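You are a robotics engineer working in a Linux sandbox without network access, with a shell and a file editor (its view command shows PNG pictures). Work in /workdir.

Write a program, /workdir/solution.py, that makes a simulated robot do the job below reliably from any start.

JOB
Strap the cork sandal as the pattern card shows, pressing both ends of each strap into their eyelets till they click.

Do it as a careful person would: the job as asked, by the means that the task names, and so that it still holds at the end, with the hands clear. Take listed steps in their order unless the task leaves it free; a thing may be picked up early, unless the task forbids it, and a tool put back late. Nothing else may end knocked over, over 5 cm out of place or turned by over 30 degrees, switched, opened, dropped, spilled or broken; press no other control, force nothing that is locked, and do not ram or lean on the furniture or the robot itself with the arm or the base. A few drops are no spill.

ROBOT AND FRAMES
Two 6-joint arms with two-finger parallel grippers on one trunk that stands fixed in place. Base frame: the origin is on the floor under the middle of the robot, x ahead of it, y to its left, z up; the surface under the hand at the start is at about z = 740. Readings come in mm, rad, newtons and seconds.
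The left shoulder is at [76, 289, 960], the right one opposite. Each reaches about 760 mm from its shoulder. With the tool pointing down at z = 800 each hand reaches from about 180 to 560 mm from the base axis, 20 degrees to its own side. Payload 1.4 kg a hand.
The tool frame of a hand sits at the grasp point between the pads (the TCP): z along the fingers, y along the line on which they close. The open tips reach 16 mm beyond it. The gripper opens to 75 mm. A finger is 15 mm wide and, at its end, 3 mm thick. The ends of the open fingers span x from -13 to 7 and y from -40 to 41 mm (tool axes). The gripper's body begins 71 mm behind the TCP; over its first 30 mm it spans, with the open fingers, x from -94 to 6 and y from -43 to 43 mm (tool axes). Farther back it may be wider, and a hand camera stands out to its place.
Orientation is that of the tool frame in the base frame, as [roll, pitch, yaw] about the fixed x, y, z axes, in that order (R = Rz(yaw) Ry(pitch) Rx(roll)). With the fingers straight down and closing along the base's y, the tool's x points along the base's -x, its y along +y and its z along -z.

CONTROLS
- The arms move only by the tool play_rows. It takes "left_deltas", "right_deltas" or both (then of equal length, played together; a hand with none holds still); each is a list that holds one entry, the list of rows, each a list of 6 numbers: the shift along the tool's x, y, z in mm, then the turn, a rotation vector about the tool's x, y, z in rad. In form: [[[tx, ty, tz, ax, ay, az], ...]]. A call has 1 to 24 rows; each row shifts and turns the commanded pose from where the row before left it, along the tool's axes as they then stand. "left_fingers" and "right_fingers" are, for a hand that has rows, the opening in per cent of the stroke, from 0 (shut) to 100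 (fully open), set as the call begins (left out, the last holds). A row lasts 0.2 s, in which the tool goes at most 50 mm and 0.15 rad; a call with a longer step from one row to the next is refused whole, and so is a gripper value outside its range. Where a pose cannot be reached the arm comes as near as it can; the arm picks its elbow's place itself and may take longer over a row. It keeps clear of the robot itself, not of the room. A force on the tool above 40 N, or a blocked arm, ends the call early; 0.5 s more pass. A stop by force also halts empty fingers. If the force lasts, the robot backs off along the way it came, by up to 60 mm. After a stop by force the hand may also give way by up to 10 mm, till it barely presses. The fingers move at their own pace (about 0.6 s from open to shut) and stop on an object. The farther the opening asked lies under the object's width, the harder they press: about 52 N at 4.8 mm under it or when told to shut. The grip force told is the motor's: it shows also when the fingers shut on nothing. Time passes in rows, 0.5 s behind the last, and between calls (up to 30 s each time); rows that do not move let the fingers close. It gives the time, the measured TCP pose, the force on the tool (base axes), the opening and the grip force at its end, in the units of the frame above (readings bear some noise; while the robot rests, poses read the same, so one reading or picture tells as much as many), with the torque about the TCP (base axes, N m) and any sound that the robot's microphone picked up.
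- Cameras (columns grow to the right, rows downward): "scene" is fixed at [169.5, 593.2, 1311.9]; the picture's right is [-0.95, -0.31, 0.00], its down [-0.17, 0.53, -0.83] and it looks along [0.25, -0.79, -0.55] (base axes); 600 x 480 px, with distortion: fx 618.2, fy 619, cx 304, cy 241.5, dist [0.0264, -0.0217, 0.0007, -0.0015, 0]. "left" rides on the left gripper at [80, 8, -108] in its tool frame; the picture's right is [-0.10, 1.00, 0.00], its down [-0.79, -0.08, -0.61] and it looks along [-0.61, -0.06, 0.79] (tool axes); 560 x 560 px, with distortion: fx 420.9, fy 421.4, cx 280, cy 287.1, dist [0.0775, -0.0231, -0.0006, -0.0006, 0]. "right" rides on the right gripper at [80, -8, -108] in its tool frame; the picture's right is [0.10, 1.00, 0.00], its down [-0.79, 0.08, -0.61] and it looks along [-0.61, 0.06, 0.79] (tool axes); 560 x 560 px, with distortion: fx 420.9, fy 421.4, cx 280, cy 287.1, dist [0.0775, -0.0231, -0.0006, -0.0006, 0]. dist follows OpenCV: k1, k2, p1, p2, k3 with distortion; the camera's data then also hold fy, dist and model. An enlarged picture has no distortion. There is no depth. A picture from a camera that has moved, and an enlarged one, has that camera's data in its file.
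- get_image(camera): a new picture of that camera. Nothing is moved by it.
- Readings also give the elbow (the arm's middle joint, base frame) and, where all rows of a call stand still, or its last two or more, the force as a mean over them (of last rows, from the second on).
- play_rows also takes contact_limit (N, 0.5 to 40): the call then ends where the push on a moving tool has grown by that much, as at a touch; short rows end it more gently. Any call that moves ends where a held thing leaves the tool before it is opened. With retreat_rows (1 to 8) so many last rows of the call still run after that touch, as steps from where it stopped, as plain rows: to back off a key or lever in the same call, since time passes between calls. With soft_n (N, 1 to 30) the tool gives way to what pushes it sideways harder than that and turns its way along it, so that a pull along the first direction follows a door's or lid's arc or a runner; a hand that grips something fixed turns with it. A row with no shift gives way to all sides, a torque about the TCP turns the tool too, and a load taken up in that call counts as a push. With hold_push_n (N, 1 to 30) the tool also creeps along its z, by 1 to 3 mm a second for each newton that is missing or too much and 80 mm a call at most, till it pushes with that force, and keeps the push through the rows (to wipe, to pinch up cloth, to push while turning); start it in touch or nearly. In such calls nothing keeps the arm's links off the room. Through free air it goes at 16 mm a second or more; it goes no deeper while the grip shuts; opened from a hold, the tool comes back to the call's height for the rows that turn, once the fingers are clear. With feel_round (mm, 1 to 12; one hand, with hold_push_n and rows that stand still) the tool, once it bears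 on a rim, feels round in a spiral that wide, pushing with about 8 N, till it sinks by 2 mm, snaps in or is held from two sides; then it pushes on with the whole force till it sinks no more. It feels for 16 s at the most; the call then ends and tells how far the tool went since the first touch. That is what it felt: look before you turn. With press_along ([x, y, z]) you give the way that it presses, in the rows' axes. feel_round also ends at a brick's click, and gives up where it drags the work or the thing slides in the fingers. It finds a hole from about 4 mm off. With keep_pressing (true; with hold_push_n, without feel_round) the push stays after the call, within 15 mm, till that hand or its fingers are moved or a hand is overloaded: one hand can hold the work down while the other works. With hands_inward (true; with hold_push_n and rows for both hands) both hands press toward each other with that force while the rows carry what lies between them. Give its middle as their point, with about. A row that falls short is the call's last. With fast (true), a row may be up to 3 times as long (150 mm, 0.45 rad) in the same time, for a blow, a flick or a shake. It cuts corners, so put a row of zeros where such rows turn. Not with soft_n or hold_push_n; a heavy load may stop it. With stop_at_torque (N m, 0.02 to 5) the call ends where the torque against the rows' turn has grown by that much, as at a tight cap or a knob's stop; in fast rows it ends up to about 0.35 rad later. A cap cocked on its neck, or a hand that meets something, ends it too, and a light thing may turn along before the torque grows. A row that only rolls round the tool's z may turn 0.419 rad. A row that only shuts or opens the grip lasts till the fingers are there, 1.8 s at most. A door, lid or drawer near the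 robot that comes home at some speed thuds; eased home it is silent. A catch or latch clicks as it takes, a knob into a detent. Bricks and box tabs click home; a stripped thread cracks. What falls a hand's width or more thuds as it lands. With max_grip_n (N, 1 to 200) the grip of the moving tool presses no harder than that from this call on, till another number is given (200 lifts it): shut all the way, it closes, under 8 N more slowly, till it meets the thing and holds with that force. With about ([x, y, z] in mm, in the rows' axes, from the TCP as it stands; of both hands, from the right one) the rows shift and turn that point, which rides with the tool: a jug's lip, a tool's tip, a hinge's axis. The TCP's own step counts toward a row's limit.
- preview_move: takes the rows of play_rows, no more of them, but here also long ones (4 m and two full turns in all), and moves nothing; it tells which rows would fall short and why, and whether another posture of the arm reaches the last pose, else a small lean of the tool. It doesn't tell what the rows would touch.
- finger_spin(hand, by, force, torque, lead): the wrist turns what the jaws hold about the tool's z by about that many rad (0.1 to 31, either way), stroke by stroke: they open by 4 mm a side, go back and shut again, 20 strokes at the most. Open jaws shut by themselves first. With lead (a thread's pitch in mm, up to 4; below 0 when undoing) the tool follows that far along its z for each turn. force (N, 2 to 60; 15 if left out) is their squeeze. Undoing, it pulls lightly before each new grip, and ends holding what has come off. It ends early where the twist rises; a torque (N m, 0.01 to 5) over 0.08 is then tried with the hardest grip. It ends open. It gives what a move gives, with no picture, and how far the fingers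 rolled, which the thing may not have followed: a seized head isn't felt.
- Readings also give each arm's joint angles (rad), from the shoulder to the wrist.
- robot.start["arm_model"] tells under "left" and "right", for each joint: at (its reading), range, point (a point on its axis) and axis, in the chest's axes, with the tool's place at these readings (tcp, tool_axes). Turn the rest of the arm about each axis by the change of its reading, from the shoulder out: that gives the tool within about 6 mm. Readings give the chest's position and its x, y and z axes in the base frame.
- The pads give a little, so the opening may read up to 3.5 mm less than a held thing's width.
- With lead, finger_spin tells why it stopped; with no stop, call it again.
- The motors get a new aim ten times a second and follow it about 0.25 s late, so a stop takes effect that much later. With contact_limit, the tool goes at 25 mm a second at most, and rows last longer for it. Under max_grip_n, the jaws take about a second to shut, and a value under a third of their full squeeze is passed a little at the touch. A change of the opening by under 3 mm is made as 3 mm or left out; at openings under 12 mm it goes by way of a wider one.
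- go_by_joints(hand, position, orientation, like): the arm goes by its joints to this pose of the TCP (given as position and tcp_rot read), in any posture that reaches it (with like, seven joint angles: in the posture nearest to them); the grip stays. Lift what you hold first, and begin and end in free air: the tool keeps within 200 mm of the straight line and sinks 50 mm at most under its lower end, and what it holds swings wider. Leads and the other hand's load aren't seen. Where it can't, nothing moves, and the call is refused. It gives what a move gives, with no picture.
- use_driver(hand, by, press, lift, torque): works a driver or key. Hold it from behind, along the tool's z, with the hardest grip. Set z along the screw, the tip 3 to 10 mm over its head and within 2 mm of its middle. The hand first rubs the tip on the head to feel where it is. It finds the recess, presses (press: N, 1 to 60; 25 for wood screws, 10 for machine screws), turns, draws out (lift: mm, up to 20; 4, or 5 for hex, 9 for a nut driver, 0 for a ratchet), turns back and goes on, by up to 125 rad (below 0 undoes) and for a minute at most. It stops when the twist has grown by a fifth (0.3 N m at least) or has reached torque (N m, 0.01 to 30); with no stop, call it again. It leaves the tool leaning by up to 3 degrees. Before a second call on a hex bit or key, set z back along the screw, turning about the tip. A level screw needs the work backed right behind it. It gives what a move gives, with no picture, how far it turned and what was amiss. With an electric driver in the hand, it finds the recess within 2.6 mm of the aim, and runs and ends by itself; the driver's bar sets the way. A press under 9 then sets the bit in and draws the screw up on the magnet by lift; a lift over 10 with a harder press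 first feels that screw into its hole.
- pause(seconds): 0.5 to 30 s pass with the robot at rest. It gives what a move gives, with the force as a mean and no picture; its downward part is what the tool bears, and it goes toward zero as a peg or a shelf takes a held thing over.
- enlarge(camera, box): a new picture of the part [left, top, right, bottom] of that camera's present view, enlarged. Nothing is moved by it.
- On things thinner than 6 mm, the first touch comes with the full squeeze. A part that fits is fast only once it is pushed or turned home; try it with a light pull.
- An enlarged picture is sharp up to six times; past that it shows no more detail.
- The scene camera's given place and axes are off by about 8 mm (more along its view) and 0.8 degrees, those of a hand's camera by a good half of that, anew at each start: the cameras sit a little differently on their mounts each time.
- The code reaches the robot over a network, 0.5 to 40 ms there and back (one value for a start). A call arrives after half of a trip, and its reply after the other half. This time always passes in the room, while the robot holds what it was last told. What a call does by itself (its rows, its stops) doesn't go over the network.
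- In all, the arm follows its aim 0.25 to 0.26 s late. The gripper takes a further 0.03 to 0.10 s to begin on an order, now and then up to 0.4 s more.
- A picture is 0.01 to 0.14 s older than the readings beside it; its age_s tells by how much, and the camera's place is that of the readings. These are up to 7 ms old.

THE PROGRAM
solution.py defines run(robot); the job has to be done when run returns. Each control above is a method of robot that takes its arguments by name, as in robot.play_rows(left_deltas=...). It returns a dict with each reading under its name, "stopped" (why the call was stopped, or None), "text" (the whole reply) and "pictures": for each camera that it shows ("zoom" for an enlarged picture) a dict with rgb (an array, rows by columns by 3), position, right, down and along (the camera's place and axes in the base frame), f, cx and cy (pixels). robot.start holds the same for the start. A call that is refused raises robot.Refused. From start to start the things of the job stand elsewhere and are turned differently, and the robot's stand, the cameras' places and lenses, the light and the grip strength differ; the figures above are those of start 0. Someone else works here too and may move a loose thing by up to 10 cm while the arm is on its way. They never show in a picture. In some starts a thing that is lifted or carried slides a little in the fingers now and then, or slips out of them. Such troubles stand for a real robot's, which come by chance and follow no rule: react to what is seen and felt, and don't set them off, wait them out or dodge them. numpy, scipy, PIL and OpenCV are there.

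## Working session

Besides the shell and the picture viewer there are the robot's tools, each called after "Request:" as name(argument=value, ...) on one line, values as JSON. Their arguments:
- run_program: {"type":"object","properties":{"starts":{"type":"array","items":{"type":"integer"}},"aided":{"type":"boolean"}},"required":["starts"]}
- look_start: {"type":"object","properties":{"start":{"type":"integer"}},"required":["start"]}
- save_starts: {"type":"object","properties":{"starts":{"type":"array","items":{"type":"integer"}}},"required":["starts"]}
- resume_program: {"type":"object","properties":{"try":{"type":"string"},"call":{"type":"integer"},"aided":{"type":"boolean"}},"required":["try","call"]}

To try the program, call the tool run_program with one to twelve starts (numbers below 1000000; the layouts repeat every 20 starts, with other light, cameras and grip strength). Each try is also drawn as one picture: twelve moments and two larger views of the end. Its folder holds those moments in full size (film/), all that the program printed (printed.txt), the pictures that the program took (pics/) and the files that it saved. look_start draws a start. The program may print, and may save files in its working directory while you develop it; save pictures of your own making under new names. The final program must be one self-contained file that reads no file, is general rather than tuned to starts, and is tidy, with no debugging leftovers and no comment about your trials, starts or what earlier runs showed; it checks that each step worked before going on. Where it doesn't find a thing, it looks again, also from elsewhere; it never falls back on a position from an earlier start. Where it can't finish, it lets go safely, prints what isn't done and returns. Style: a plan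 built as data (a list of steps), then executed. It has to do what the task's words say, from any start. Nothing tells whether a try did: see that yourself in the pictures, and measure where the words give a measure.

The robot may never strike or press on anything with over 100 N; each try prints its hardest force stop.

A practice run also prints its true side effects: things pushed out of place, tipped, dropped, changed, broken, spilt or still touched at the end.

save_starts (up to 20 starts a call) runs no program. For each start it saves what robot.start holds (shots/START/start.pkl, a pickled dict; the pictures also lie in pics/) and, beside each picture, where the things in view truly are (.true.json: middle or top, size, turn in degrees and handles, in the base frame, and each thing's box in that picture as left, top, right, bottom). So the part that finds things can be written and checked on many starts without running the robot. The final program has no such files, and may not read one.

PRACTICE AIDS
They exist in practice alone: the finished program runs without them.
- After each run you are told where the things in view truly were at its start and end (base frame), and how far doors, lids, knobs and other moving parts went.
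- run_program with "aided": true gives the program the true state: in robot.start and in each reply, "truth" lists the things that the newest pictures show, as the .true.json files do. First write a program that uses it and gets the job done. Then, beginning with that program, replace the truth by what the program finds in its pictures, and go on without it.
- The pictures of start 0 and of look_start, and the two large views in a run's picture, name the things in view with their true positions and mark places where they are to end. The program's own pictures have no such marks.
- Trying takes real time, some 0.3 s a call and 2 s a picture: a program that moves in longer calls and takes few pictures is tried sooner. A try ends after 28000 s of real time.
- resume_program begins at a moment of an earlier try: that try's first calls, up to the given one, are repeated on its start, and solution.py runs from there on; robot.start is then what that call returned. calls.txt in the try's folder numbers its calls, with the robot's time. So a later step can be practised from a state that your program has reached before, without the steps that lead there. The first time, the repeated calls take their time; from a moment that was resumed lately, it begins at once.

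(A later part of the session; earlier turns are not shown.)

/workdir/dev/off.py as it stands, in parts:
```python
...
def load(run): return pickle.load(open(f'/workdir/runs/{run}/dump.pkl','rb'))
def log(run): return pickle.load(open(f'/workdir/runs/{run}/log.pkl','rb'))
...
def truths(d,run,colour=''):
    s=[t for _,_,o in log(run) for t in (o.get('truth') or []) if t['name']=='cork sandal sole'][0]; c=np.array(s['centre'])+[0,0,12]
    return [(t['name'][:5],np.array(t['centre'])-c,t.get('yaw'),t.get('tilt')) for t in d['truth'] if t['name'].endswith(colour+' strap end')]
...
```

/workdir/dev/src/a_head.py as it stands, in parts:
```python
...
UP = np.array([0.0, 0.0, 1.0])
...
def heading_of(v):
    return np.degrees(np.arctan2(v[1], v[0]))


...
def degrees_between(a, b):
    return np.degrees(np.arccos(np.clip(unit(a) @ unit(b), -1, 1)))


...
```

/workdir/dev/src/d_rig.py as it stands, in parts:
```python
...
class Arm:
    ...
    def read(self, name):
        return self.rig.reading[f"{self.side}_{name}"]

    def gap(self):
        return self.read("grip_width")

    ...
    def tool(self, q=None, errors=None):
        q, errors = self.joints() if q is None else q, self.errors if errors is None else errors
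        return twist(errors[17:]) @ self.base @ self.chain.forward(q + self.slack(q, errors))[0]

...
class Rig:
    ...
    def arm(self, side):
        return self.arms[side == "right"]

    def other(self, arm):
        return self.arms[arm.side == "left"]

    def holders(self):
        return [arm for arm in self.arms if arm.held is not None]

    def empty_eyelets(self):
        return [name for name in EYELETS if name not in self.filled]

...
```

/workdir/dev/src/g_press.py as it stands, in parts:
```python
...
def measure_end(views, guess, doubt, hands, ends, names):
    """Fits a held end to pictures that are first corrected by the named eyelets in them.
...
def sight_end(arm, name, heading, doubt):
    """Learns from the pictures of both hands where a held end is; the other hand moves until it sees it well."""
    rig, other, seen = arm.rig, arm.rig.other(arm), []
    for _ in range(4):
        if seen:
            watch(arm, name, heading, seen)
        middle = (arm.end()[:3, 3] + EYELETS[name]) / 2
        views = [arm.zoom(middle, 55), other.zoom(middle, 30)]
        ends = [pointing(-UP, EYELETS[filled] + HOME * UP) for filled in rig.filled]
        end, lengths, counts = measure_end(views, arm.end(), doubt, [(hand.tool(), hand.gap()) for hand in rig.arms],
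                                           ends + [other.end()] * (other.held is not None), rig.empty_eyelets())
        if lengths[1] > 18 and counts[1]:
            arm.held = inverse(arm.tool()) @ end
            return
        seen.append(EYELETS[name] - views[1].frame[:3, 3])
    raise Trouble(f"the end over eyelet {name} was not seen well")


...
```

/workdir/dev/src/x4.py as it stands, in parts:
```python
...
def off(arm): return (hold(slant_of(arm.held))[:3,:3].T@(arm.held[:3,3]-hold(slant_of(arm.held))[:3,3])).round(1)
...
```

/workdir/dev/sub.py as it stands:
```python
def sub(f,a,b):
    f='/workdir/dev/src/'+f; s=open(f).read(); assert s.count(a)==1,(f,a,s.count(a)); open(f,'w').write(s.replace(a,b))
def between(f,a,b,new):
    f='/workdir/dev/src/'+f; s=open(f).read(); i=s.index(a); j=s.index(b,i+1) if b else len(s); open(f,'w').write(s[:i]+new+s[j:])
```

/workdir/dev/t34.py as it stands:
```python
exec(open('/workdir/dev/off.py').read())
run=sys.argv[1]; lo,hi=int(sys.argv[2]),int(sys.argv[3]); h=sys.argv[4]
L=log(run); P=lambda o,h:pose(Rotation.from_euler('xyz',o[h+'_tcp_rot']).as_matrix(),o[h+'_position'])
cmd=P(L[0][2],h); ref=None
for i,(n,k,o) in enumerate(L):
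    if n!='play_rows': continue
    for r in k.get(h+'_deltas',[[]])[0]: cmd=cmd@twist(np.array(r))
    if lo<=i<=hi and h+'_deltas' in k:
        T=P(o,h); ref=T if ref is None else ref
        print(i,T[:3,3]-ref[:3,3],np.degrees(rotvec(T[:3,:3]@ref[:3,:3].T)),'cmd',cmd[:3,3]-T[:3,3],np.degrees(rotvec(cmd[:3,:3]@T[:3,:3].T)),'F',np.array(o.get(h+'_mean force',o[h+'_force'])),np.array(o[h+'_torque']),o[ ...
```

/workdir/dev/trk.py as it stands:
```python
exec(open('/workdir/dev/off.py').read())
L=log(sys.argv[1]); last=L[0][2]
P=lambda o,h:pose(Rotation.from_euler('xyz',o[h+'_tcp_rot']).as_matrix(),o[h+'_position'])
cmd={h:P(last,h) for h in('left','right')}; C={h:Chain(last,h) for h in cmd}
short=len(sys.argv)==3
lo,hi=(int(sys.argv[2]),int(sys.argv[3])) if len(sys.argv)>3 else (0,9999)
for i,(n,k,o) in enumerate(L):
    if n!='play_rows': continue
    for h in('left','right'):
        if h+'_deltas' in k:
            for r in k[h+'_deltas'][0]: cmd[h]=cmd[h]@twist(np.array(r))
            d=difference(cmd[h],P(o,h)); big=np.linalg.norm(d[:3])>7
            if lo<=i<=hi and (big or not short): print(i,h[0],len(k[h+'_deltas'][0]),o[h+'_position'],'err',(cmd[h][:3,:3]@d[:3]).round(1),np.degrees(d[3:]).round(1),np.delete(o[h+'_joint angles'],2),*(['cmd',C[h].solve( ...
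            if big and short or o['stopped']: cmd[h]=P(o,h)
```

Request:
run_program(starts=[0,9,2], aided=true)

```text
start 0: the program ran to its end; ended at 182 s after 153 calls; force stops 0; side effects: sa red strap a is still touched; sa red strap is still touched; picture: runs/029_start0/film.png
truly, at the start (base frame, mm): red strap middle [291.0, -170.0, 744.0]; red strap end middle [215.0, -192.0, 746.0], turned -73.0 degrees; red strap end middle [366.0, -147.0, 746.0], turned -73.0 degrees; white strap middle [290.0, 94.0, 744.0]; white strap end middle [203.0, 106.0, 746.0], turned -98.0 degrees; white strap end middle [378.0, 82.0, 746.0], turned -98.0 degrees; green strap middle [424.0, -238.0, 744.0]; green strap end middle [326.0, -235.0, 746.0], turned -92.0 degrees; green strap end middle [522.0, -240.0, 746.0], turned -92.0 degrees; black strap middle [317.0, 39.0, 743.0]; black strap end middle [211.0, 6.0, 746.0], turned -73.0 degrees; black strap end middle [422.0, 72.0, 746.0], turned -73.0 degrees; heel plate middle [324.0, 214.0, 759.0], turned 180.0 degrees; heel tip middle [246.0, 214.0, 762.0], turned 180.0 degrees; block heel middle [399.0, 214.0, 764.0], turned 180.0 degrees; cork sandal sole middle [335.0, -69.0, 760.0], turned 0.0 degrees
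truly, at the end (base frame, mm): red strap middle [395.0, -70.0, 821.0]; red strap end middle [407.0, -37.0, 796.0], turned -157.0 degrees; red strap end middle [366.0, -103.0, 775.0], turned -154.0 degrees; white strap middle [290.0, 94.0, 744.0]; white strap end middle [203.0, 106.0, 746.0], turned -98.0 degrees; white strap end middle [378.0, 82.0, 746.0], turned -98.0 degrees; green strap middle [424.0, -238.0, 744.0]; green strap end middle [326.0, -235.0, 746.0], turned -92.0 degrees; green strap end middle [522.0, -240.0, 746.0], turned -92.0 degrees; black strap middle [317.0, 39.0, 743.0]; black strap end middle [211.0, 6.0, 746.0], turned -73.0 degrees; black strap end middle [422.0, 72.0, 746.0], turned -73.0 degrees; cork sandal sole middle [336.0, -69.0, 760.0], turned 0.0 degrees; pattern card middle [559.0, -20.0, 860.0], turned -92.0 degrees; block heel middle [399.0, 214.0, 764.0], turned 180.0 degrees; heel plate middle [324.0, 214.0, 759.0], turned 180.0 degrees
1 find the sole [] t 6.2 4
34 calibrate the left hand [] t 42.2 13
74 calibrate the right hand [] t 86.7 23
89 pick up the red strap [('right', 10.6, [1.3, 0.0, 0.6])] t 105.4 26
112 take the red strap's other end [('left', 10.4, [-0.5, 0.0, 1.1]), ('right', 10.6, [1.3, 0.0, 0.6])] t 135.0 32
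  116 2R pred [  6.7 -18.6  11.9] tip [  7.5 -18.8  13.7] [0. 1.] [ 8. 36.] [2 1] ([7.5, -19.9, 13.0], 0)
  122 2R pred [ 0.3 -1.1  2.9] tip [ 0.8 -2.4  2.9] [ 0. -2.] [ 1. 33.] [2 1] ([1.5, -3.9, 2.0], 1)
  127 2R pred [ 0.1 -0.1  3.6] tip [ 0.6 -1.   3. ] [-0. -0.] [ 4. 34.] [3 1] ([0.5, -0.9, 3.0], 1)
  142 press True 14 [-0.9 -0.4 -1.2] [-1.1  0.5 -9.8] tips 0.2
146 press the red strap's first end in [('left', 10.4, [-0.5, 0.0, 1.1])] t 174.6 36
153 press the red strap's other end in [('left', 10.4, [-0.5, 0.0, 1.1])] t 182.3 37
Traceback (most recent call last):
  File "solution.py", line 1529, in run
    try: _run(SPY[0])
         ~~~~^^^^^^^^
  File "solution.py", line 1458, in run
    step.action(rig, *step.arguments)
    ~~~~~~~~~~~^^^^^^^^^^^^^^^^^^^^^^
  File "solution.py", line 1521, in act
    try: step.action(rig,*a)
         ~~~~~~~~~~~^^^^^^^^
  File "solution.py", line 1410, in press_last
    plug(arm, name, heading)
    ~~~~^^^^^^^^^^^^^^^^^^^^
  File "solution.py", line 1367, in plug
    sight_end(arm, name, heading, 3)
    ~~~~~~~~~^^^^^^^^^^^^^^^^^^^^^^^
  File "solution.py", line 1299, in sight_end
    ends + [other.end()] * (other.held is not None), rig.empty_eyelets())
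            ~~~~~~~~~^^
  File "solution.py", line 665, in end
    return self.tool() @ self.held
           ~~~~~~~~~~~~^~~~~~~~~~~
ValueError: matmul: Input operand 1 does not have enough dimensions (has 0, gufunc core with signature (n?,k),(k,m?)->(n?,m?) requires 1)

start 9: the program ran to its end; ended at 171 s after 147 calls; force stops 0; side effects: sa red strap a is still touched; sa red strap is still touched; picture: runs/029_start9/film.png
truly, at the start (base frame, mm): red strap middle [425.0, -52.0, 744.0]; red strap end middle [346.0, -63.0, 746.0], turned -82.0 degrees; red strap end middle [503.0, -41.0, 746.0], turned -82.0 degrees; white strap middle [408.0, 228.0, 744.0]; white strap end middle [322.0, 208.0, 746.0], turned -77.0 degrees; white strap end middle [494.0, 248.0, 746.0], turned -77.0 degrees; green strap middle [437.0, -161.0, 744.0]; green strap end middle [340.0, -177.0, 746.0], turned -80.0 degrees; green strap end middle [533.0, -144.0, 746.0], turned -80.0 degrees; black strap middle [426.0, 159.0, 743.0]; black strap end middle [315.0, 153.0, 746.0], turned -87.0 degrees; black strap end middle [536.0, 165.0, 746.0], turned -87.0 degrees; heel tip middle [346.0, 314.0, 762.0], turned 180.0 degrees; heel plate middle [424.0, 314.0, 759.0], turned 180.0 degrees; cork sandal sole middle [435.0, 31.0, 760.0], turned 0.0 degrees; cork filler middle [357.0, 402.0, 759.0], turned -180.0 degrees
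truly, at the end (base frame, mm): red strap middle [495.0, 28.0, 821.0]; red strap end middle [509.0, 61.0, 797.0], turned -158.0 degrees; red strap end middle [466.0, -3.0, 775.0], turned -155.0 degrees; white strap middle [408.0, 228.0, 744.0]; white strap end middle [322.0, 208.0, 746.0], turned -77.0 degrees; white strap end middle [494.0, 248.0, 746.0], turned -77.0 degrees; green strap middle [437.0, -161.0, 744.0]; green strap end middle [340.0, -177.0, 746.0], turned -80.0 degrees; green strap end middle [533.0, -144.0, 746.0], turned -80.0 degrees; black strap middle [426.0, 159.0, 743.0]; black strap end middle [315.0, 153.0, 746.0], turned -87.0 degrees; black strap end middle [536.0, 165.0, 746.0], turned -87.0 degrees; cork sandal sole middle [436.0, 31.0, 760.0], turned 0.0 degrees; pattern card middle [668.0, -48.0, 860.0], turned -90.0 degrees; block heel middle [499.0, 314.0, 764.0], turned 180.0 degrees; heel plate middle [424.0, 314.0, 759.0], turned 180.0 degrees
1 find the sole [] t 5.9 4
34 calibrate the left hand [] t 42.2 13
70 calibrate the right hand [] t 79.7 21
85 pick up the red strap [('right', 10.5, [0.2, 0.0, -0.4])] t 97.8 23
108 take the red strap's other end [('left', 10.5, [-0.4, 0.0, 1.1]), ('right', 10.5, [0.2, 0.0, -0.4])] t 126.0 30
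  112 2R pred [  4.4 -18.6  11.8] tip [  4.2 -18.3  11.9] [ 0. -1.] [10. 36.] [2 1] ([4.5, -19.9, 11.0], 0)
  118 2R pred [ 0.1 -0.8  2.4] tip [ 1.5 -3.5  1.8] [ 0. -1.] [ 4. 27.] [2 1] ([1.5, -4.9, 1.0], 1)
  122 2R pred [ 0.4 -0.5  4. ] tip [ 0.4 -1.4  3.1] [-0.  0.] [ 3. 31.] [2 1] ([0.5, -0.9, 3.0], 2)
  136 press True 13 [-0.4 -0.2 -1.1] [ -0.3  -0.6 -10.8] tips -3.5
140 press the red strap's first end in [('left', 10.5, [-0.4, 0.0, 1.1])] t 163.4 33
147 press the red strap's other end in [('left', 10.5, [-0.4, 0.0, 1.1])] t 171.3 34
Traceback (most recent call last):
  File "solution.py", line 1529, in run
    try: _run(SPY[0])
         ~~~~^^^^^^^^
  File "solution.py", line 1458, in run
    step.action(rig, *step.arguments)
    ~~~~~~~~~~~^^^^^^^^^^^^^^^^^^^^^^
  File "solution.py", line 1521, in act
    try: step.action(rig,*a)
         ~~~~~~~~~~~^^^^^^^^
  File "solution.py", line 1410, in press_last
    plug(arm, name, heading)
    ~~~~^^^^^^^^^^^^^^^^^^^^
  File "solution.py", line 1367, in plug
    sight_end(arm, name, heading, 3)
    ~~~~~~~~~^^^^^^^^^^^^^^^^^^^^^^^
  File "solution.py", line 1299, in sight_end
    ends + [other.end()] * (other.held is not None), rig.empty_eyelets())
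            ~~~~~~~~~^^
  File "solution.py", line 665, in end
    return self.tool() @ self.held
           ~~~~~~~~~~~~^~~~~~~~~~~
ValueError: matmul: Input operand 1 does not have enough dimensions (has 0, gufunc core with signature (n?,k),(k,m?)->(n?,m?) requires 1)

start 2: the program ran to its end; ended at 244 s after 248 calls; force stops 0; side effects: sa red strap a is still touched; sa red strap is still touched; picture: runs/029_start2/film.png
truly, at the start (base frame, mm): red strap middle [509.0, -245.0, 744.0]; red strap end middle [430.0, -241.0, 746.0], turned -93.0 degrees; red strap end middle [588.0, -249.0, 746.0], turned -93.0 degrees; white strap middle [476.0, 90.0, 744.0]; white strap end middle [388.0, 89.0, 746.0], turned -89.0 degrees; white strap end middle [564.0, 93.0, 746.0], turned -89.0 degrees; green strap middle [450.0, -327.0, 744.0]; green strap end middle [359.0, -364.0, 746.0], turned -68.0 degrees; green strap end middle [540.0, -289.0, 746.0], turned -68.0 degrees; black strap middle [479.0, 18.0, 743.0]; black strap end middle [369.0, 18.0, 746.0], turned -90.0 degrees; black strap end middle [590.0, 19.0, 746.0], turned -90.0 degrees; unsoled court shoe middle [475.0, 371.0, 830.0], turned -180.0 degrees; stretcher handle middle [300.0, -538.0, 766.0], turned 90.0 degrees; leather sole middle [475.0, 495.0, 782.0], turned -180.0 degrees; spindle rest middle [300.0, -640.0, 752.0], turned -90.0 degrees
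truly, at the end (base frame, mm): red strap middle [546.0, -119.0, 820.0]; red strap end middle [560.0, -85.0, 794.0], turned -148.0 degrees; red strap end middle [516.0, -151.0, 777.0], turned -165.0 degrees; white strap middle [476.0, 90.0, 744.0]; white strap end middle [388.0, 89.0, 746.0], turned -89.0 degrees; white strap end middle [564.0, 93.0, 746.0], turned -89.0 degrees; green strap middle [450.0, -327.0, 744.0]; green strap end middle [359.0, -364.0, 746.0], turned -68.0 degrees; green strap end middle [540.0, -289.0, 746.0], turned -68.0 degrees; black strap middle [479.0, 18.0, 743.0]; black strap end middle [369.0, 18.0, 746.0], turned -90.0 degrees; black strap end middle [590.0, 19.0, 746.0], turned -90.0 degrees; cork sandal sole middle [486.0, -119.0, 760.0], turned 0.0 degrees; pattern card middle [714.0, -117.0, 860.0], turned -92.0 degrees; block heel middle [549.0, 164.0, 764.0], turned 180.0 degrees; heel tip middle [396.0, 164.0, 762.0], turned 180.0 degrees
1 find the sole [] t 5.5 4
40 calibrate the left hand [] t 42.1 12
76 calibrate the right hand [] t 79.6 22
98 pick up the red strap [('right', 10.7, [1.5, 0.0, -2.1])] t 104.6 26
159 take the red strap's other end [('right', 10.7, [1.5, 0.0, -2.1])] t 140.1 34
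Could not take the red strap's other end: a hand fell short of its pose
189 take the red strap's other end [('left', 10.7, [0.0, 0.0, 2.2]), ('right', 10.7, [1.5, 0.0, -2.1])] t 180.4 40
  193 2R pred [  1.5 -19.5  11.7] tip [  1.8 -17.6  13.5] [-0.  0.] [13. 45.] [2 1] ([2.5, -18.9, 13.0], 1)
  200 2R pred [ 1.1 -0.8  4.1] tip [ 1.8 -3.   3.6] [ 0. -0.] [ 9. 43.] [3 1] ([1.5, -2.9, 3.0], 0)
  207 2R pred [-1.5 -0.7  1.1] tip [-1.5 -0.9  0.4] [0. 0.] [ 9. 13.] [3 0] ([-1.5, -0.9, 0.0], 1)
  211 2R pred [-1.6  3.1  5.5] tip [-2.4  5.4  5.2] [0. 1.] [16. 41.] [5 2] ([-2.5, 5.1, 5.0], 2)
  218 2R pred [-1.1 -0.6  2.6] tip [-1.   0.3  3.5] [0. 0.] [15. 41.] [4 1] ([-1.5, 0.1, 3.0], 1)
  234 press True 15 [ 2.8 -1.3 -0.9] [  0.1   1.6 -10. ] tips -1.0
236 press the red strap's first end in [('left', 10.7, [0.0, 0.0, 2.2])] t 229.6 46
Could not press the red strap's first end in: a hand fell short of its pose
248 press the red strap's other end in [('left', 10.7, [0.0, 0.0, 2.2])] t 243.9 46
Traceback (most recent call last):
  File "solution.py", line 1529, in run
    try: _run(SPY[0])
         ~~~~^^^^^^^^
  File "solution.py", line 1458, in run
    step.action(rig, *step.arguments)
    ~~~~~~~~~~~^^^^^^^^^^^^^^^^^^^^^^
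  File "solution.py", line 1521, in act
    try: step.action(rig,*a)
         ~~~~~~~~~~~^^^^^^^^
  File "solution.py", line 1410, in press_last
    plug(arm, name, heading)
    ~~~~^^^^^^^^^^^^^^^^^^^^
  File "solution.py", line 1367, in plug
    sight_end(arm, name, heading, 3)
    ~~~~~~~~~^^^^^^^^^^^^^^^^^^^^^^^
  File "solution.py", line 1299, in sight_end
    ends + [other.end()] * (other.held is not None), rig.empty_eyelets())
            ~~~~~~~~~^^
  File "solution.py", line 665, in end
    return self.tool() @ self.held
           ~~~~~~~~~~~~^~~~~~~~~~~
ValueError: matmul: Input operand 1 does not have enough dimensions (has 0, gufunc core with signature (n?,k),(k,m?)->(n?,m?) requires 1)
```

```bash
cd /workdir && python3 - <<'EOF'
exec(open('/workdir/dev/sub.py').read())
sub('g_press.py','''        end, lengths, counts = measure_end(views, arm.end(), doubt, [(hand.tool(), hand.gap()) for hand in rig.arms],
                                           ends + [other.end()] * (other.held is not None), rig.empty_eyelets())
''','''        ends += [hand.end() for hand in rig.holders() if hand is other]
        hands = [(hand.tool(), hand.gap()) for hand in rig.arms]
        end, lengths, counts = measure_end(views, arm.end(), doubt, hands, ends, rig.empty_eyelets())
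''')
EOF
python3 dev/trk.py 029_start2 98 160 | cut -c1-220; sed -n 98,162p runs/029_start2/calls.txt | cut -c1-60 | awk '{print $1,$2,$3,$4}' | tr '\n' ';'; echo; python3 dev/t34.py 029_start2 218 240 right | cut -c1-220
```

```text
98 r 8 [579.3, -245.0, 911.2] err [ 2.6  1.4 -3.8] [ 0.   0.2 -0.1] [0.14 0.47 1.71 0.14 1.72 0.15] [-1.3, 0.6, -3.9] 10.7 
100 r 13 [396.9, -246.0, 924.3] err [ 0.8  0.6 -1.8] [-0.2  0.3 -0. ] [0.29 0.24 1.78 1.09 2.09 1.61] [4.6, 0.6, 0.2] 10.7 
102 r 12 [392.4, -249.1, 916.5] err [ 0.1 -0.6 -2.4] [-0.1 -0.8 -0.1] [-0.24  0.63  1.57  1.34  0.92  0.93] [-3.9, 2.4, 0.4] 10.7 
104 r 5 [392.2, -147.0, 889.0] err [-2.   0.3 -4.5] [ 0.3 -0.7 -0.2] [0.03 0.59 1.75 1.   0.82 1.24] [4.2, -1.2, -0.2] 10.7 
105 l 1 [300.5, 335.6, 955.5] err [-0.5 -0.9 -2.2] [ 0.2  0.1 -0.2] [-0.14 -0.15  2.05  1.01  1.55 -0.12] [0.6, -0.6, 1.0] 75.0 
107 l 13 [283.2, -10.0, 933.4] err [-0.5  0.3  1. ] [-0.1  0.3  0.2] [ 1.05 -0.09  2.32  0.08  1.99  0.76] [-0.2, 0.0, 1.8] 75.0 
110 l 5 [316.3, 22.3, 931.8] err [-1.4 -0.5 -0. ] [-0.2  0.  -0.4] [ 0.72 -0.11  2.37 -0.02  1.37  0.18] [1.8, -1.6, 1.3] 75.0 
112 l 1 [317.0, 21.4, 932.4] err [-0.7 -1.4  0.6] [-0. -0.  0.] [ 0.72 -0.11  2.37 -0.02  1.37  0.17] [1.2, -1.7, -0.3] 21.6 
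150 l 11 [304.2, 337.8, 956.8] err [-0.5 -1.7 -0.7] [ 0.3 -0.1 -0.1] [-0.15 -0.15  2.04  1.01  1.54 -0.13] [-4.0, -1.8, -3.1] 21.6 
151 l 16 [361.1, -57.5, 914.0] err [-3.8 -2.9  3.1] [ 0.2 -0.2 -0.5] [ 0.9   0.74  1.07  1.09  1.56 -0.37] [-6.3, 7.8, -3.1] 21.6 
152 l 1 [364.8, -55.9, 911.3] err [-4.  -2.2  2.2] [ 0.2 -0.2 -0.2] [ 0.89  0.74  1.08  1.08  1.56 -0.39] [-5.5, 6.7, -0.7] 21.6 
154 l 5 [369.5, -58.4, 883.7] err [-1.7  0.2  1.7] [ 0.1 -0.2  0.2] [ 0.89  0.82  1.04  1.08  1.57 -0.39] [-2.9, 4.3, -0.6] 21.6 
155 l 1 [368.9, -60.6, 884.4] err [-0.   0.6  2. ] [-0.1 -0.3  0.3] [ 0.9   0.82  1.04  1.08  1.57 -0.38] [-5.2, 7.6, -1.4] 21.6 
157 l 2 [368.2, -61.0, 883.2] err [ 2.3  3.9 10.4] [-0.3 -0.9  0.3] [ 0.9   0.82  1.04  1.08  1.57 -0.38] [0.1, -0.2, 1.7] 21.6 
158 l 2 [368.2, -61.0, 882.8] err [ 4.6  7.  18.5] [-0.4 -1.4  0.4] [ 0.9   0.83  1.04  1.08  1.57 -0.38] [0.4, 1.2, 2.6] 21.6 
159 l 7 [368.1, -60.9, 882.7] err [ 6.7 10.6 30.5] [-0.5 -1.8  0.5] [ 0.9   0.83  1.04  1.08  1.57 -0.38] [0.4, 0.8, 1.5] 21.6 
160 l 4 [367.8, -61.1, 882.6] err [ 6.4 10.4 30.4] [-0.5 -1.8  0.5] [ 0.9   0.83  1.04  1.08  1.57 -0.38] [-0.2, 1.0, 2.1] 21.6 
98 104.6 s play_rows;99 106.6 s preview_move;100 109.7 s play_rows;101 109.7 s preview_move;102 112.7 s play_rows;103 112.7 s preview_move;104 114.2 s play_rows;105 115.0 s play_rows;106 115.6 s preview_move;107 118.7 s play_rows;108 118.7 s get_image;109 120.0 s preview_move;110 121.5 s play_rows;111 121.5 s get_image;112 123.8 s play_rows;113 123.9 s preview_move;114 124.0 s preview_move;115 124.1 s preview_move;116 124.1 s preview_move;117 124.2 s preview_move;118 124.2 s preview_move;119 124.3 s preview_move;120 124.4 s preview_move;121 124.5 s preview_move;122 124.7 s preview_move;123 124.7 s preview_move;124 124.8 s preview_move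;125 124.9 s preview_move;126 124.9 s preview_move;127 125.0 s preview_move;128 125.1 s preview_move;129 125.2 s preview_move;130 125.2 s preview_move;131 125.4 s preview_move;132 125.5 s preview_move;133 125.6 s preview_move;134 125.6 s preview_move;135 125.7 s preview_move;136 125.7 s preview_move;137 125.8 s preview_move;138 125.9 s preview_move;139 125.9 s preview_move;140 126.1 s preview_move;141 126.2 s preview_move;142 126.3 s preview_move;143 126.4 s preview_move;144 126.4 s preview_move;145 126.5 s preview_move;146 126.5 s preview_move;147 126.6 s preview_move;148 126.6 s preview_move;149 126.9 s preview_move;150 129.6 s play_rows;151 133.6 s play_rows;152 134.3 s play_rows;153 134.3 s enlarge;154 135.9 s play_rows;155 136.6 s play_rows;156 136.7 s enlarge;157 137.5 s play_rows;158 138.2 s play_rows;159 140.1 s play_rows;160 141.4 s play_rows;161 143.0 s play_rows;162 143.0 s preview_move;
219 [0. 0. 0.] [0. 0. 0.] cmd [-1.53 -5.36 -9.62] [-2.69  0.05  0.39] F [-2.7  4.6  5. ] [-0.05 -0.03 -0.02] 10.7 
220 [-3.   1.3  0. ] [0.31 0.81 0.09] cmd [-1.88 -4.06 -8.25] [-2.75  0.19  0.58] F [3.75 1.23 2.7 ] [-0.07  0.07  0.  ] 10.7 
221 [-2.   1.3 -1.4] [-0.39  0.36  0.29] cmd [  0.75  -5.53 -10.18] [-3.63 -0.73  0.27] F [-2.47  1.48  3.45] [ 0.05  0.01 -0.02] 10.7 
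222 [-2.8  2.  -2.3] [-0.93  0.04  0.28] cmd [ -2.27  -8.03 -14.79] [-4.85  0.29  0.54] F [ 5.19 -0.21  3.96] [0.09 0.05 0.01] 10.7 
223 [-2.   1.3 -4.6] [-1.62  0.    0.09] cmd [  2.27 -11.17 -18.67] [-6.26 -1.09  0.44] F [-1.57  1.12  7.27] [0.14 0.06 0.02] 10.7 
224 [-2.3  1.4 -5.5] [-1.82 -0.19  0.04] cmd [ -0.14 -12.75 -21.84] [-7.06 -0.27  0.76] F [5.18 1.55 7.93] [-0.02  0.09  0.  ] 10.7 
225 [-1.6  1.6 -6.2] [-2.07  0.36  0.2 ] cmd [  4.81 -15.08 -24.98] [-7.96 -2.17  0.44] F [-5.71  1.56 11.65] [ 0.1   0.1  -0.01] 10.7 
226 [-2.5  2.  -7.3] [-2.    0.33  0.27] cmd [ -2.08 -15.52 -26.42] [-8.43 -0.46  0.93] F [ 3.75  0.08 12.49] [-0.06  0.11  0.03] 10.7 
227 [-2.3  2.3 -7.6] [-2.05  0.24  0.19] cmd [  2.23 -17.57 -28.35] [-9.26 -1.63  0.71] F [ 3.72 -1.58 12.84] [0.05 0.18 0.03] 10.7 
228 [-1.7  1.6 -8.2] [-2.34  0.2   0.19] cmd [  6.09 -20.72 -32.16] [-10.69  -2.79   0.46] F [-4.09 -0.13 14.77] [0.24 0.1  0.01] 10.7 
229 [-2.4  1.6 -8.8] [-2.54 -0.03  0.28] cmd [  0.73 -23.2  -36.39] [-11.88  -1.31   0.86] F [ 2.71  0.39 15.64] [0.05 0.2  0.02] 10.7 
230 [ -2.1   1.2 -11.4] [-3.45 -0.14  0.16] cmd [  3.44 -25.68 -37.87] [-12.4   -1.93   0.8 ] F [-4.55  1.62 16.77] [ 0.23  0.02 -0.01] 10.7 snap
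231 [ -2.8   1.7 -12.2] [-3.51 -0.11  0.32] cmd [ -3.45 -28.33 -42.63] [-13.42  -0.3    1.36] F [-1.16  1.4  19.68] [ 0.16  0.07 -0.03] 10.7 
232 [ -3.3   1.4 -12.9] [-3.46 -0.02  0.22] cmd [ -5.36 -29.15 -44.87] [-14.03   0.12   1.69] F [ 3.32  0.99 21.86] [-0.13  0.2   0.06] 10.7 
233 [ -2.7   2.1 -10.8] [-2.83  0.02  0.19] cmd [ -4.07 -17.64 -29.94] [-8.99  0.04  1.08] F [-2.7  0.7 14.7] [-0.03  0.05  0.01] 10.7 
234 [-2.4  3.8 -8.4] [-1.85  0.01  0.18] cmd [ -1.85  -7.59 -12.1 ] [-3.67  0.05  0.4 ] F [ 4.6 -1.1  5.1] [-0.09  0.04 -0.03] 10.7 
235 [-4.7  3.1 -8.6] [-1.84  0.85  0.47] cmd [  0.45  -6.89 -11.9 ] [-3.68 -0.8   0.15] F [-5.76  0.96  6.8 ] [ 0.05 -0.07 -0.05] 21.4 
236 [ -1.3 -37.   14. ] [-5.54  0.43  0.32] cmd [0.81 0.26 2.92] [-0.19 -0.21  0.3 ] F [-1.7  1.2 -2.3] [ 0.05 -0.04 -0.03] 21.6 
237 [ -1.1 -37.1  14.2] [-5.53  0.35  0.24] cmd [0.61 0.36 2.72] [-0.2  -0.12  0.37] F [-0.26  0.33 -1.87] [ 0.03  0.01 -0.02] 21.6 
238 [  2.4 -69.1  51.7] [-5.52  0.3   0.32] cmd [ 0.96 -0.4   2.76] [-0.38  0.07  0.32] F [-2.5  1.4 -1.4] [ 0.03 -0.05 -0.02] 21.6 
240 [-216.4 -175.9  174.7] [-44.28 -44.79  76.12] cmd [ 1.21 -0.65  1.25] [-0.25 -0.24  0.21] F [4.1 0.  2.8] [ 0.05  0.02 -0.04] 21.6 
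```

View /workdir/runs/029_start2/film.png

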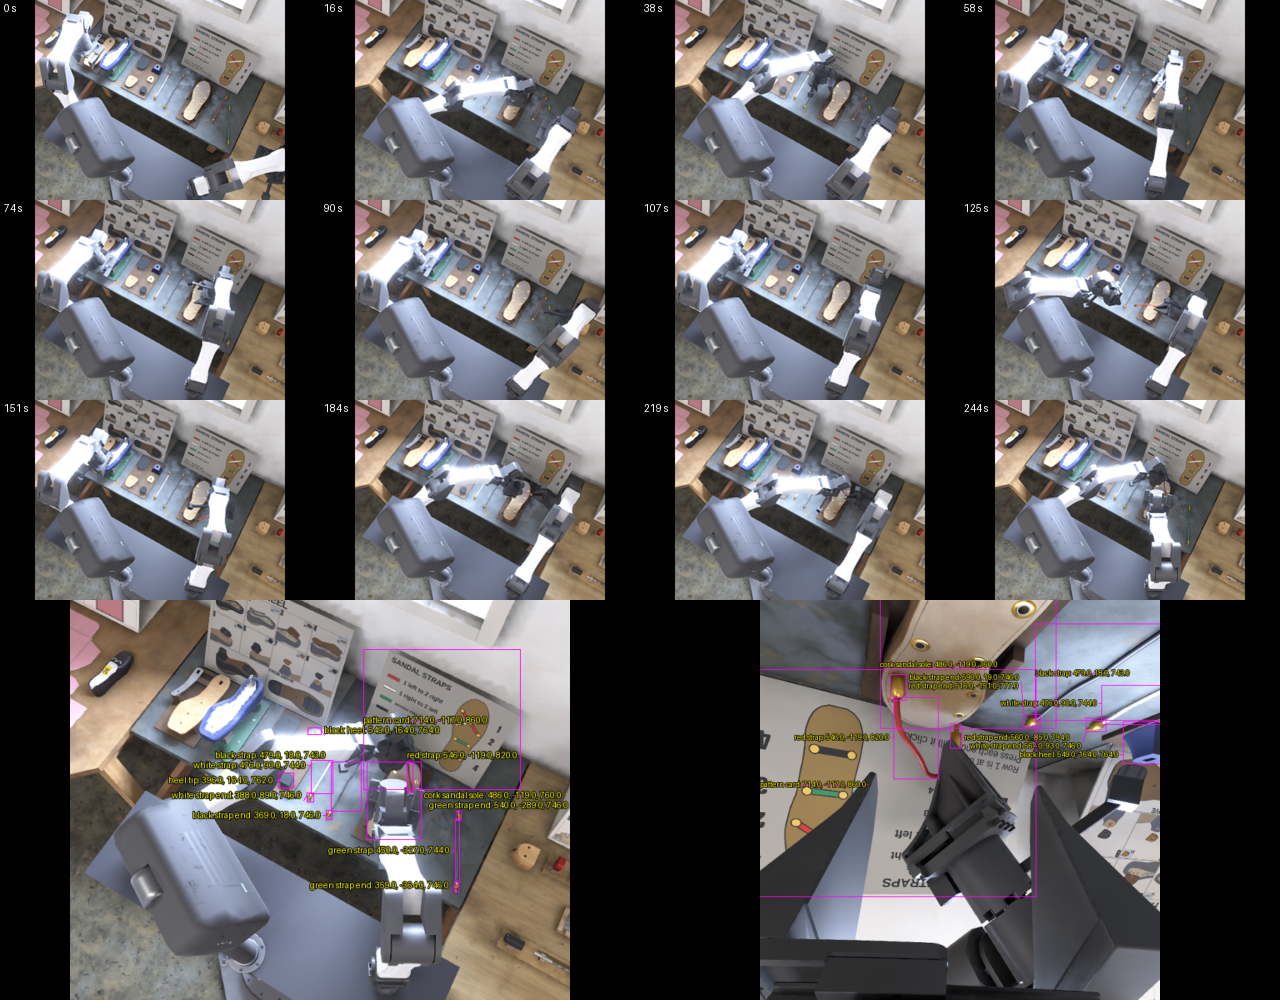

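```bash
cd /workdir && python3 dev/trk.py 029_start2 159 190 | cut -c1-200; python3 - <<'EOF'
exec(open('/workdir/dev/off.py').read())
L=log('029_start2')
for i in (113,114,120,130,140,148,149,157,158,159): print(i,[l for l in L[i][2]['text'].split('\n') if not l.startswith(('left_','right_','chest','truth'))])
for i in (159,189):
    o=L[i][2]; print(o['left_elbow'],o['right_elbow'],o['left_position'],o['right_position'],o['left_tcp_rot'],o['right_tcp_rot'])
EOF
cat dev/t37.py
```

```text
159 l 7 [368.1, -60.9, 882.7] err [ 6.7 10.6 30.5] [-0.5 -1.8  0.5] [ 0.9   0.83  1.04  1.08  1.57 -0.38] [0.4, 0.8, 1.5] 21.6 
160 l 4 [367.8, -61.1, 882.6] err [ 6.4 10.4 30.4] [-0.5 -1.8  0.5] [ 0.9   0.83  1.04  1.08  1.57 -0.38] [-0.2, 1.0, 2.1] 21.6 
161 l 5 [363.5, -56.4, 928.9] err [ 5.1 11.  27. ] [-0.5 -1.9  0.5] [ 0.9   0.8   0.9   1.24  1.57 -0.37] [3.3, -3.6, 0.0] 21.6 
163 l 15 [302.9, 335.6, 961.0] err [ 7.  10.  17.8] [ 1.1 -0.4  0.4] [-0.13 -0.14  2.02  1.04  1.56 -0.12] [4.3, 1.2, 2.1] 21.6 
165 r 12 [397.9, -245.7, 923.8] err [-2.2  0.9 -1.7] [ 0.1  0.5 -0.4] [0.28 0.25 1.77 1.1  2.08 1.6 ] [0.9, -0.6, -2.9] 10.7 
167 r 12 [394.5, -248.8, 917.2] err [-0.9  0.  -1.6] [-0.2 -0.9  0.1] [-0.24  0.62  1.57  1.33  0.92  0.93] [0.9, 0.2, 0.9] 10.7 
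169 r 5 [393.0, -145.8, 891.5] err [-2.   2.  -1.3] [ 0.4 -0.8 -0.1] [0.03 0.59 1.75 1.01 0.82 1.24] [5.0, -1.4, -1.6] 10.7 
170 l 1 [303.2, 335.8, 960.7] err [ 7.3 10.2 17.5] [ 1.2 -0.7  0. ] [-0.13 -0.15  2.02  1.03  1.56 -0.11] [-0.4, 0.8, -0.6] 75.0 
172 l 13 [285.2, -11.1, 934.9] err [ 7.  11.6 26.1] [ 1.  -0.5  0.1] [ 1.05 -0.08  2.31  0.09  1.99  0.76] [-0.6, 0.6, 2.6] 75.0 
175 l 5 [315.4, 23.2, 933.2] err [ 5.4 12.1 26.4] [ 0.2 -1.3 -0.4] [ 0.72 -0.12  2.38 -0.02  1.38  0.18] [-1.6, -0.2, -0.6] 75.0 
177 l 1 [316.2, 23.0, 934.4] err [ 6.2 11.9 27.6] [ 0.5 -1.5  0. ] [ 0.72 -0.12  2.37 -0.02  1.37  0.18] [2.4, -1.9, -0.8] 21.9 
179 l 11 [307.2, 337.0, 954.6] err [ 8.9 11.3 16.7] [ 1.5 -0.9 -0.1] [-0.14 -0.13  2.04  1.    1.54 -0.13] [-3.9, -0.2, -3.0] 21.9 
180 l 15 [367.4, -56.4, 906.7] err [ 7.7 12.2 30.4] [-0.6 -1.6 -0.1] [ 0.86  0.71  1.14  1.01  1.48 -0.41] [-6.6, 7.0, -1.9] 21.9 
181 l 1 [366.9, -59.5, 903.9] err [ 6.8 11.6 29.9] [-0.8 -1.5 -0.1] [ 0.87  0.72  1.14  1.01  1.48 -0.41] [-4.2, 4.8, -2.1] 21.9 
183 l 5 [363.6, -66.1, 878.7] err [ 5.6 10.7 30.5] [-0.3 -1.5  0.4] [ 0.88  0.75  1.18  0.95  1.48 -0.41] [-3.4, 5.3, -0.1] 21.9 
184 l 1 [365.5, -65.5, 877.7] err [ 5.8 10.9 30.1] [-0.2 -1.5  0.5] [ 0.88  0.76  1.18  0.94  1.49 -0.41] [-6.2, 7.1, -0.3] 21.9 
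186 l 2 [367.9, -66.7, 870.3] err [ 6.8 10.5 31.4] [-0.3 -1.5  0.5] [ 0.88  0.76  1.2   0.9   1.49 -0.4 ] [-1.0, 0.0, 1.6] 21.9 
187 l 1 [365.8, -65.9, 865.7] err [ 5.6 11.1 28. ] [-0.5 -1.2  0.5] [ 0.88  0.76  1.22  0.89  1.49 -0.4 ] [3.4, -4.3, 0.0] 21.9 
188 l 2 [368.3, -68.1, 867.4] err [ 6.6 10.4 30.4] [-0.6 -1.5  0.4] [ 0.88  0.76  1.21  0.89  1.48 -0.4 ] [-1.7, 1.1, 0.3] 21.9 
189 l 6 [368.0, -68.3, 867.2] err [ 6.3 10.2 30.2] [-0.6 -1.6  0.4] [ 0.88  0.76  1.21  0.89  1.48 -0.4 ] [0.6, -2.0, 1.7] 10.7 
190 l 10 [459.5, -108.6, 867.4] err [ 7.7 11.2 32.6] [-0.7 -1.2  0.2] [ 0.72  0.81  1.26  0.41  1.19 -0.48] [-0.6, -0.4, 0.8] 10.7 
190 r 10 [514.1, -183.7, 844.1] err [-2.1  1.  -1.5] [ 0.  -0.5 -0.7] [-0.07  1.01  1.18  1.08  0.8   1.32] [-8.8, 1.4, 1.4] 10.7 
113 ['left hand would fall short: row 20 (row 20: the arm would meet the other arm; short by 12.0 mm and 0.0 rad; no clear posture reaches the last pose from here; it does with the tool turned by [-0.105, 0.227, -0.07] rad about the base axes)']
114 ['left hand would fall short: row 20 (row 20: the arm would meet the other arm; short by 12.0 mm and 0.0 rad; no clear posture reaches the last pose from here; it does with the tool turned by [-0.105, 0.227, -0.07] rad about the base axes)']
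120 ['left hand would fall short: row 20 (row 20: the arm would meet the other arm; short by 12.0 mm and 0.0 rad; no clear posture reaches the last pose from here; it does with the tool turned by [-0.105, 0.227, -0.07] rad about the base axes)']
130 ['left hand would fall short: row 20 (row 20: the arm would meet the other arm; short by 11.0 mm and 0.0 rad; no clear posture reaches the last pose from here; it does with the tool turned by [-0.087, 0.244, -0.07] rad about the base axes)']
140 ['left hand would fall short: row 19, 20 (row 19: the arm would meet the other arm; short by 4.0 mm and 0.0 rad; no clear posture reaches the last pose from here; it does with the tool turned by [-0.14, 0.209, -0.07] rad about the base axes)']
148 ['left hand would fall short: row 19, 20 (row 19: the arm would meet the other arm; short by 5.0 mm and 0.0 rad; no clear posture reaches the last pose from here; it does with the tool turned by [-0.14, 0.209, -0.07] rad about the base axes)']
149 ['every row is in reach']
157 ['t: 137.5', 'left hand out of reach, approached as far as the arm can: row 1 (row 1: the arm would meet the other arm; short by 3.0 mm and 0.0 rad)', "left joints allow a turn about the tool's z of: [0.0, -2.443]"]
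158 ['t: 138.2', 'left hand out of reach, approached as far as the arm can: row 1 (row 1: the arm would meet the other arm; short by 5.0 mm and 0.0 rad)', "left joints allow a turn about the tool's z of: [0.0, -2.443]"]
159 ['t: 140.1', "left joints allow a turn about the tool's z of: [0.0, -2.443]"]
[193.1, 133.2, 1139.0] [227.1, -294.8, 1179.1] [368.1, -60.9, 882.7] [392.3, -146.4, 889.6] [3.067, 0.189, 1.86] [3.107, -0.775, 1.862]
[189.0, 144.0, 1151.0] [226.9, -295.0, 1179.1] [368.0, -68.3, 867.2] [393.1, -145.5, 891.7] [3.108, 0.295, 1.843] [3.105, -0.771, 1.866]
exec(open('/workdir/dev/off.py').read())
import re
P=lambda o,h:pose(Rotation.from_euler('xyz',o[h+'_tcp_rot']).as_matrix(),o[h+'_position'])
L=log(sys.argv[1]); last=L[0][2]; seen=set()
for i,(n,k,o) in enumerate(L):
    if n=='play_rows': last=o
    if n!='preview_move': continue
    h='left' if 'left_deltas' in k else 'right'; g='right' if h=='left' else 'left'
    T=P(last,h); O=P(last,g); bad=re.search(r'fall short: rows? ([\d, ]+)',o['text']); bad=[int(x) for x in re.findall(r'\d+',bad.group(1))] if bad else []
    rows=k[h+'_deltas'][0]; out=[]
    for j,r in enumerate(rows):
        T=T@twist(np.array(r)); b=inverse(T)@O
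        a1=hand_gap(apply(b,hand_points(last[g+'_grip_width'])),last[h+'_grip_width']); a2=hand_gap(apply(inverse(b),hand_points(last[h+'_grip_width'])),last[g+'_grip_width'])
        out.append('%s%d'%('*' if j+1 in bad else '',min(a1.min(),a2.min())))
    key=tuple(T[:3,3].round(-0).astype(int)//2)
    if key in seen or min(a1.min(),a2.min())>70: continue
    seen.add(key)
    print(i,out[-6:],'other pt',hand_points(10)[a1.argmin()].round(),int(a1.min()),'own pt',hand_points(22)[a2.argmin()].round(),int(a2.min()),re.findall(r'short by [\d.]+',o['text'])[:1],'rel',b[:3,3].round(),b[:3,2],b[:3,0])
```

```bash
cd /workdir && python3 dev/t37.py 029_start2 | cut -c1-220 | head -20; python3 - <<'EOF'
exec(open('/workdir/dev/off.py').read())
for run in ('029_start0','029_start9','029_start2','028_start0','028_start2','028_start9'):
    D=load(run); L=log(run)
    for d in D:
        if d['name']=='find_ends' and len(d['args'][0])==2 and d['out'] and d['out'][0][2,3]>0:
            T=[t for t in truths(d,run) if t[1][2]>0]; T.sort(key=lambda t:-t[1][2]); e=d['out'][0]
            dd=T[1][1]-T[0][1]
            print(run,d['n'],T[0][0],'aside %.0f drop %.0f head %.0f'%(np.hypot(*dd[:2]),-dd[2],heading_of(dd)),'dip %.0f head %.0f'%(90-degrees_between(e[:3,2],-UP),heading_of(e[:3,2])),T[0][3],T[1][3], 'err',e[:3,3]-T[1][1])
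EOF
```

```text
113 ['20', '20', '19', '23', '23', '*24'] other pt [  99.  -17. -107.] 24 own pt [-94. -60. -71.] 34 ['short by 12.0'] rel [-88. -14.  -2.] [0.84 0.05 0.54] [ 0.51  0.26 -0.82]
178 ['21', '21', '25', '28', '23', '29'] other pt [ 7. -8. 16.] 29 own pt [-35. -24. -25.] 32 [] rel [-85.   1.  -7.] [0.87 0.01 0.49] [ 0.49  0.01 -0.87]
245 ['107', '86', '52', '34'] other pt [-100.  -55. -280.] 34 own pt [-94.  60. -71.] 38 [] rel [-51.  -6. 159.] [ 0.29 -0.63  0.72] [0.76 0.61 0.22]
029_start0 102 red s aside 97 drop 29 head 101 dip 55 head 103 1 33 err [ 0.98 -0.15  0.56]
029_start9 98 red s aside 96 drop 29 head 111 dip 55 head 113 0 33 err [-1.4   1.8   0.94]
029_start2 111 red s aside 97 drop 30 head 102 dip 60 head 100 0 32 err [ 1.02 -0.4   0.75]
029_start2 176 red s aside 91 drop 40 head 104 dip 63 head 104 0 28 err [ 1.55 -1.38  0.56]
028_start0 100 red s aside 99 drop 29 head 101 dip 56 head 103 1 33 err [ 2.42 -1.79 -0.48]
028_start0 305 white aside 91 drop 58 head -128 dip 69 head -129 1 21 err [ 4.52  5.03 -2.66]
028_start2 101 red s aside 97 drop 29 head 100 dip 59 head 97 1 33 err [ 3.42 -3.39  5.41]
028_start9 96 red s aside 96 drop 30 head 109 dip 57 head 108 1 33 err [-0.08  0.99  0.72]
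```

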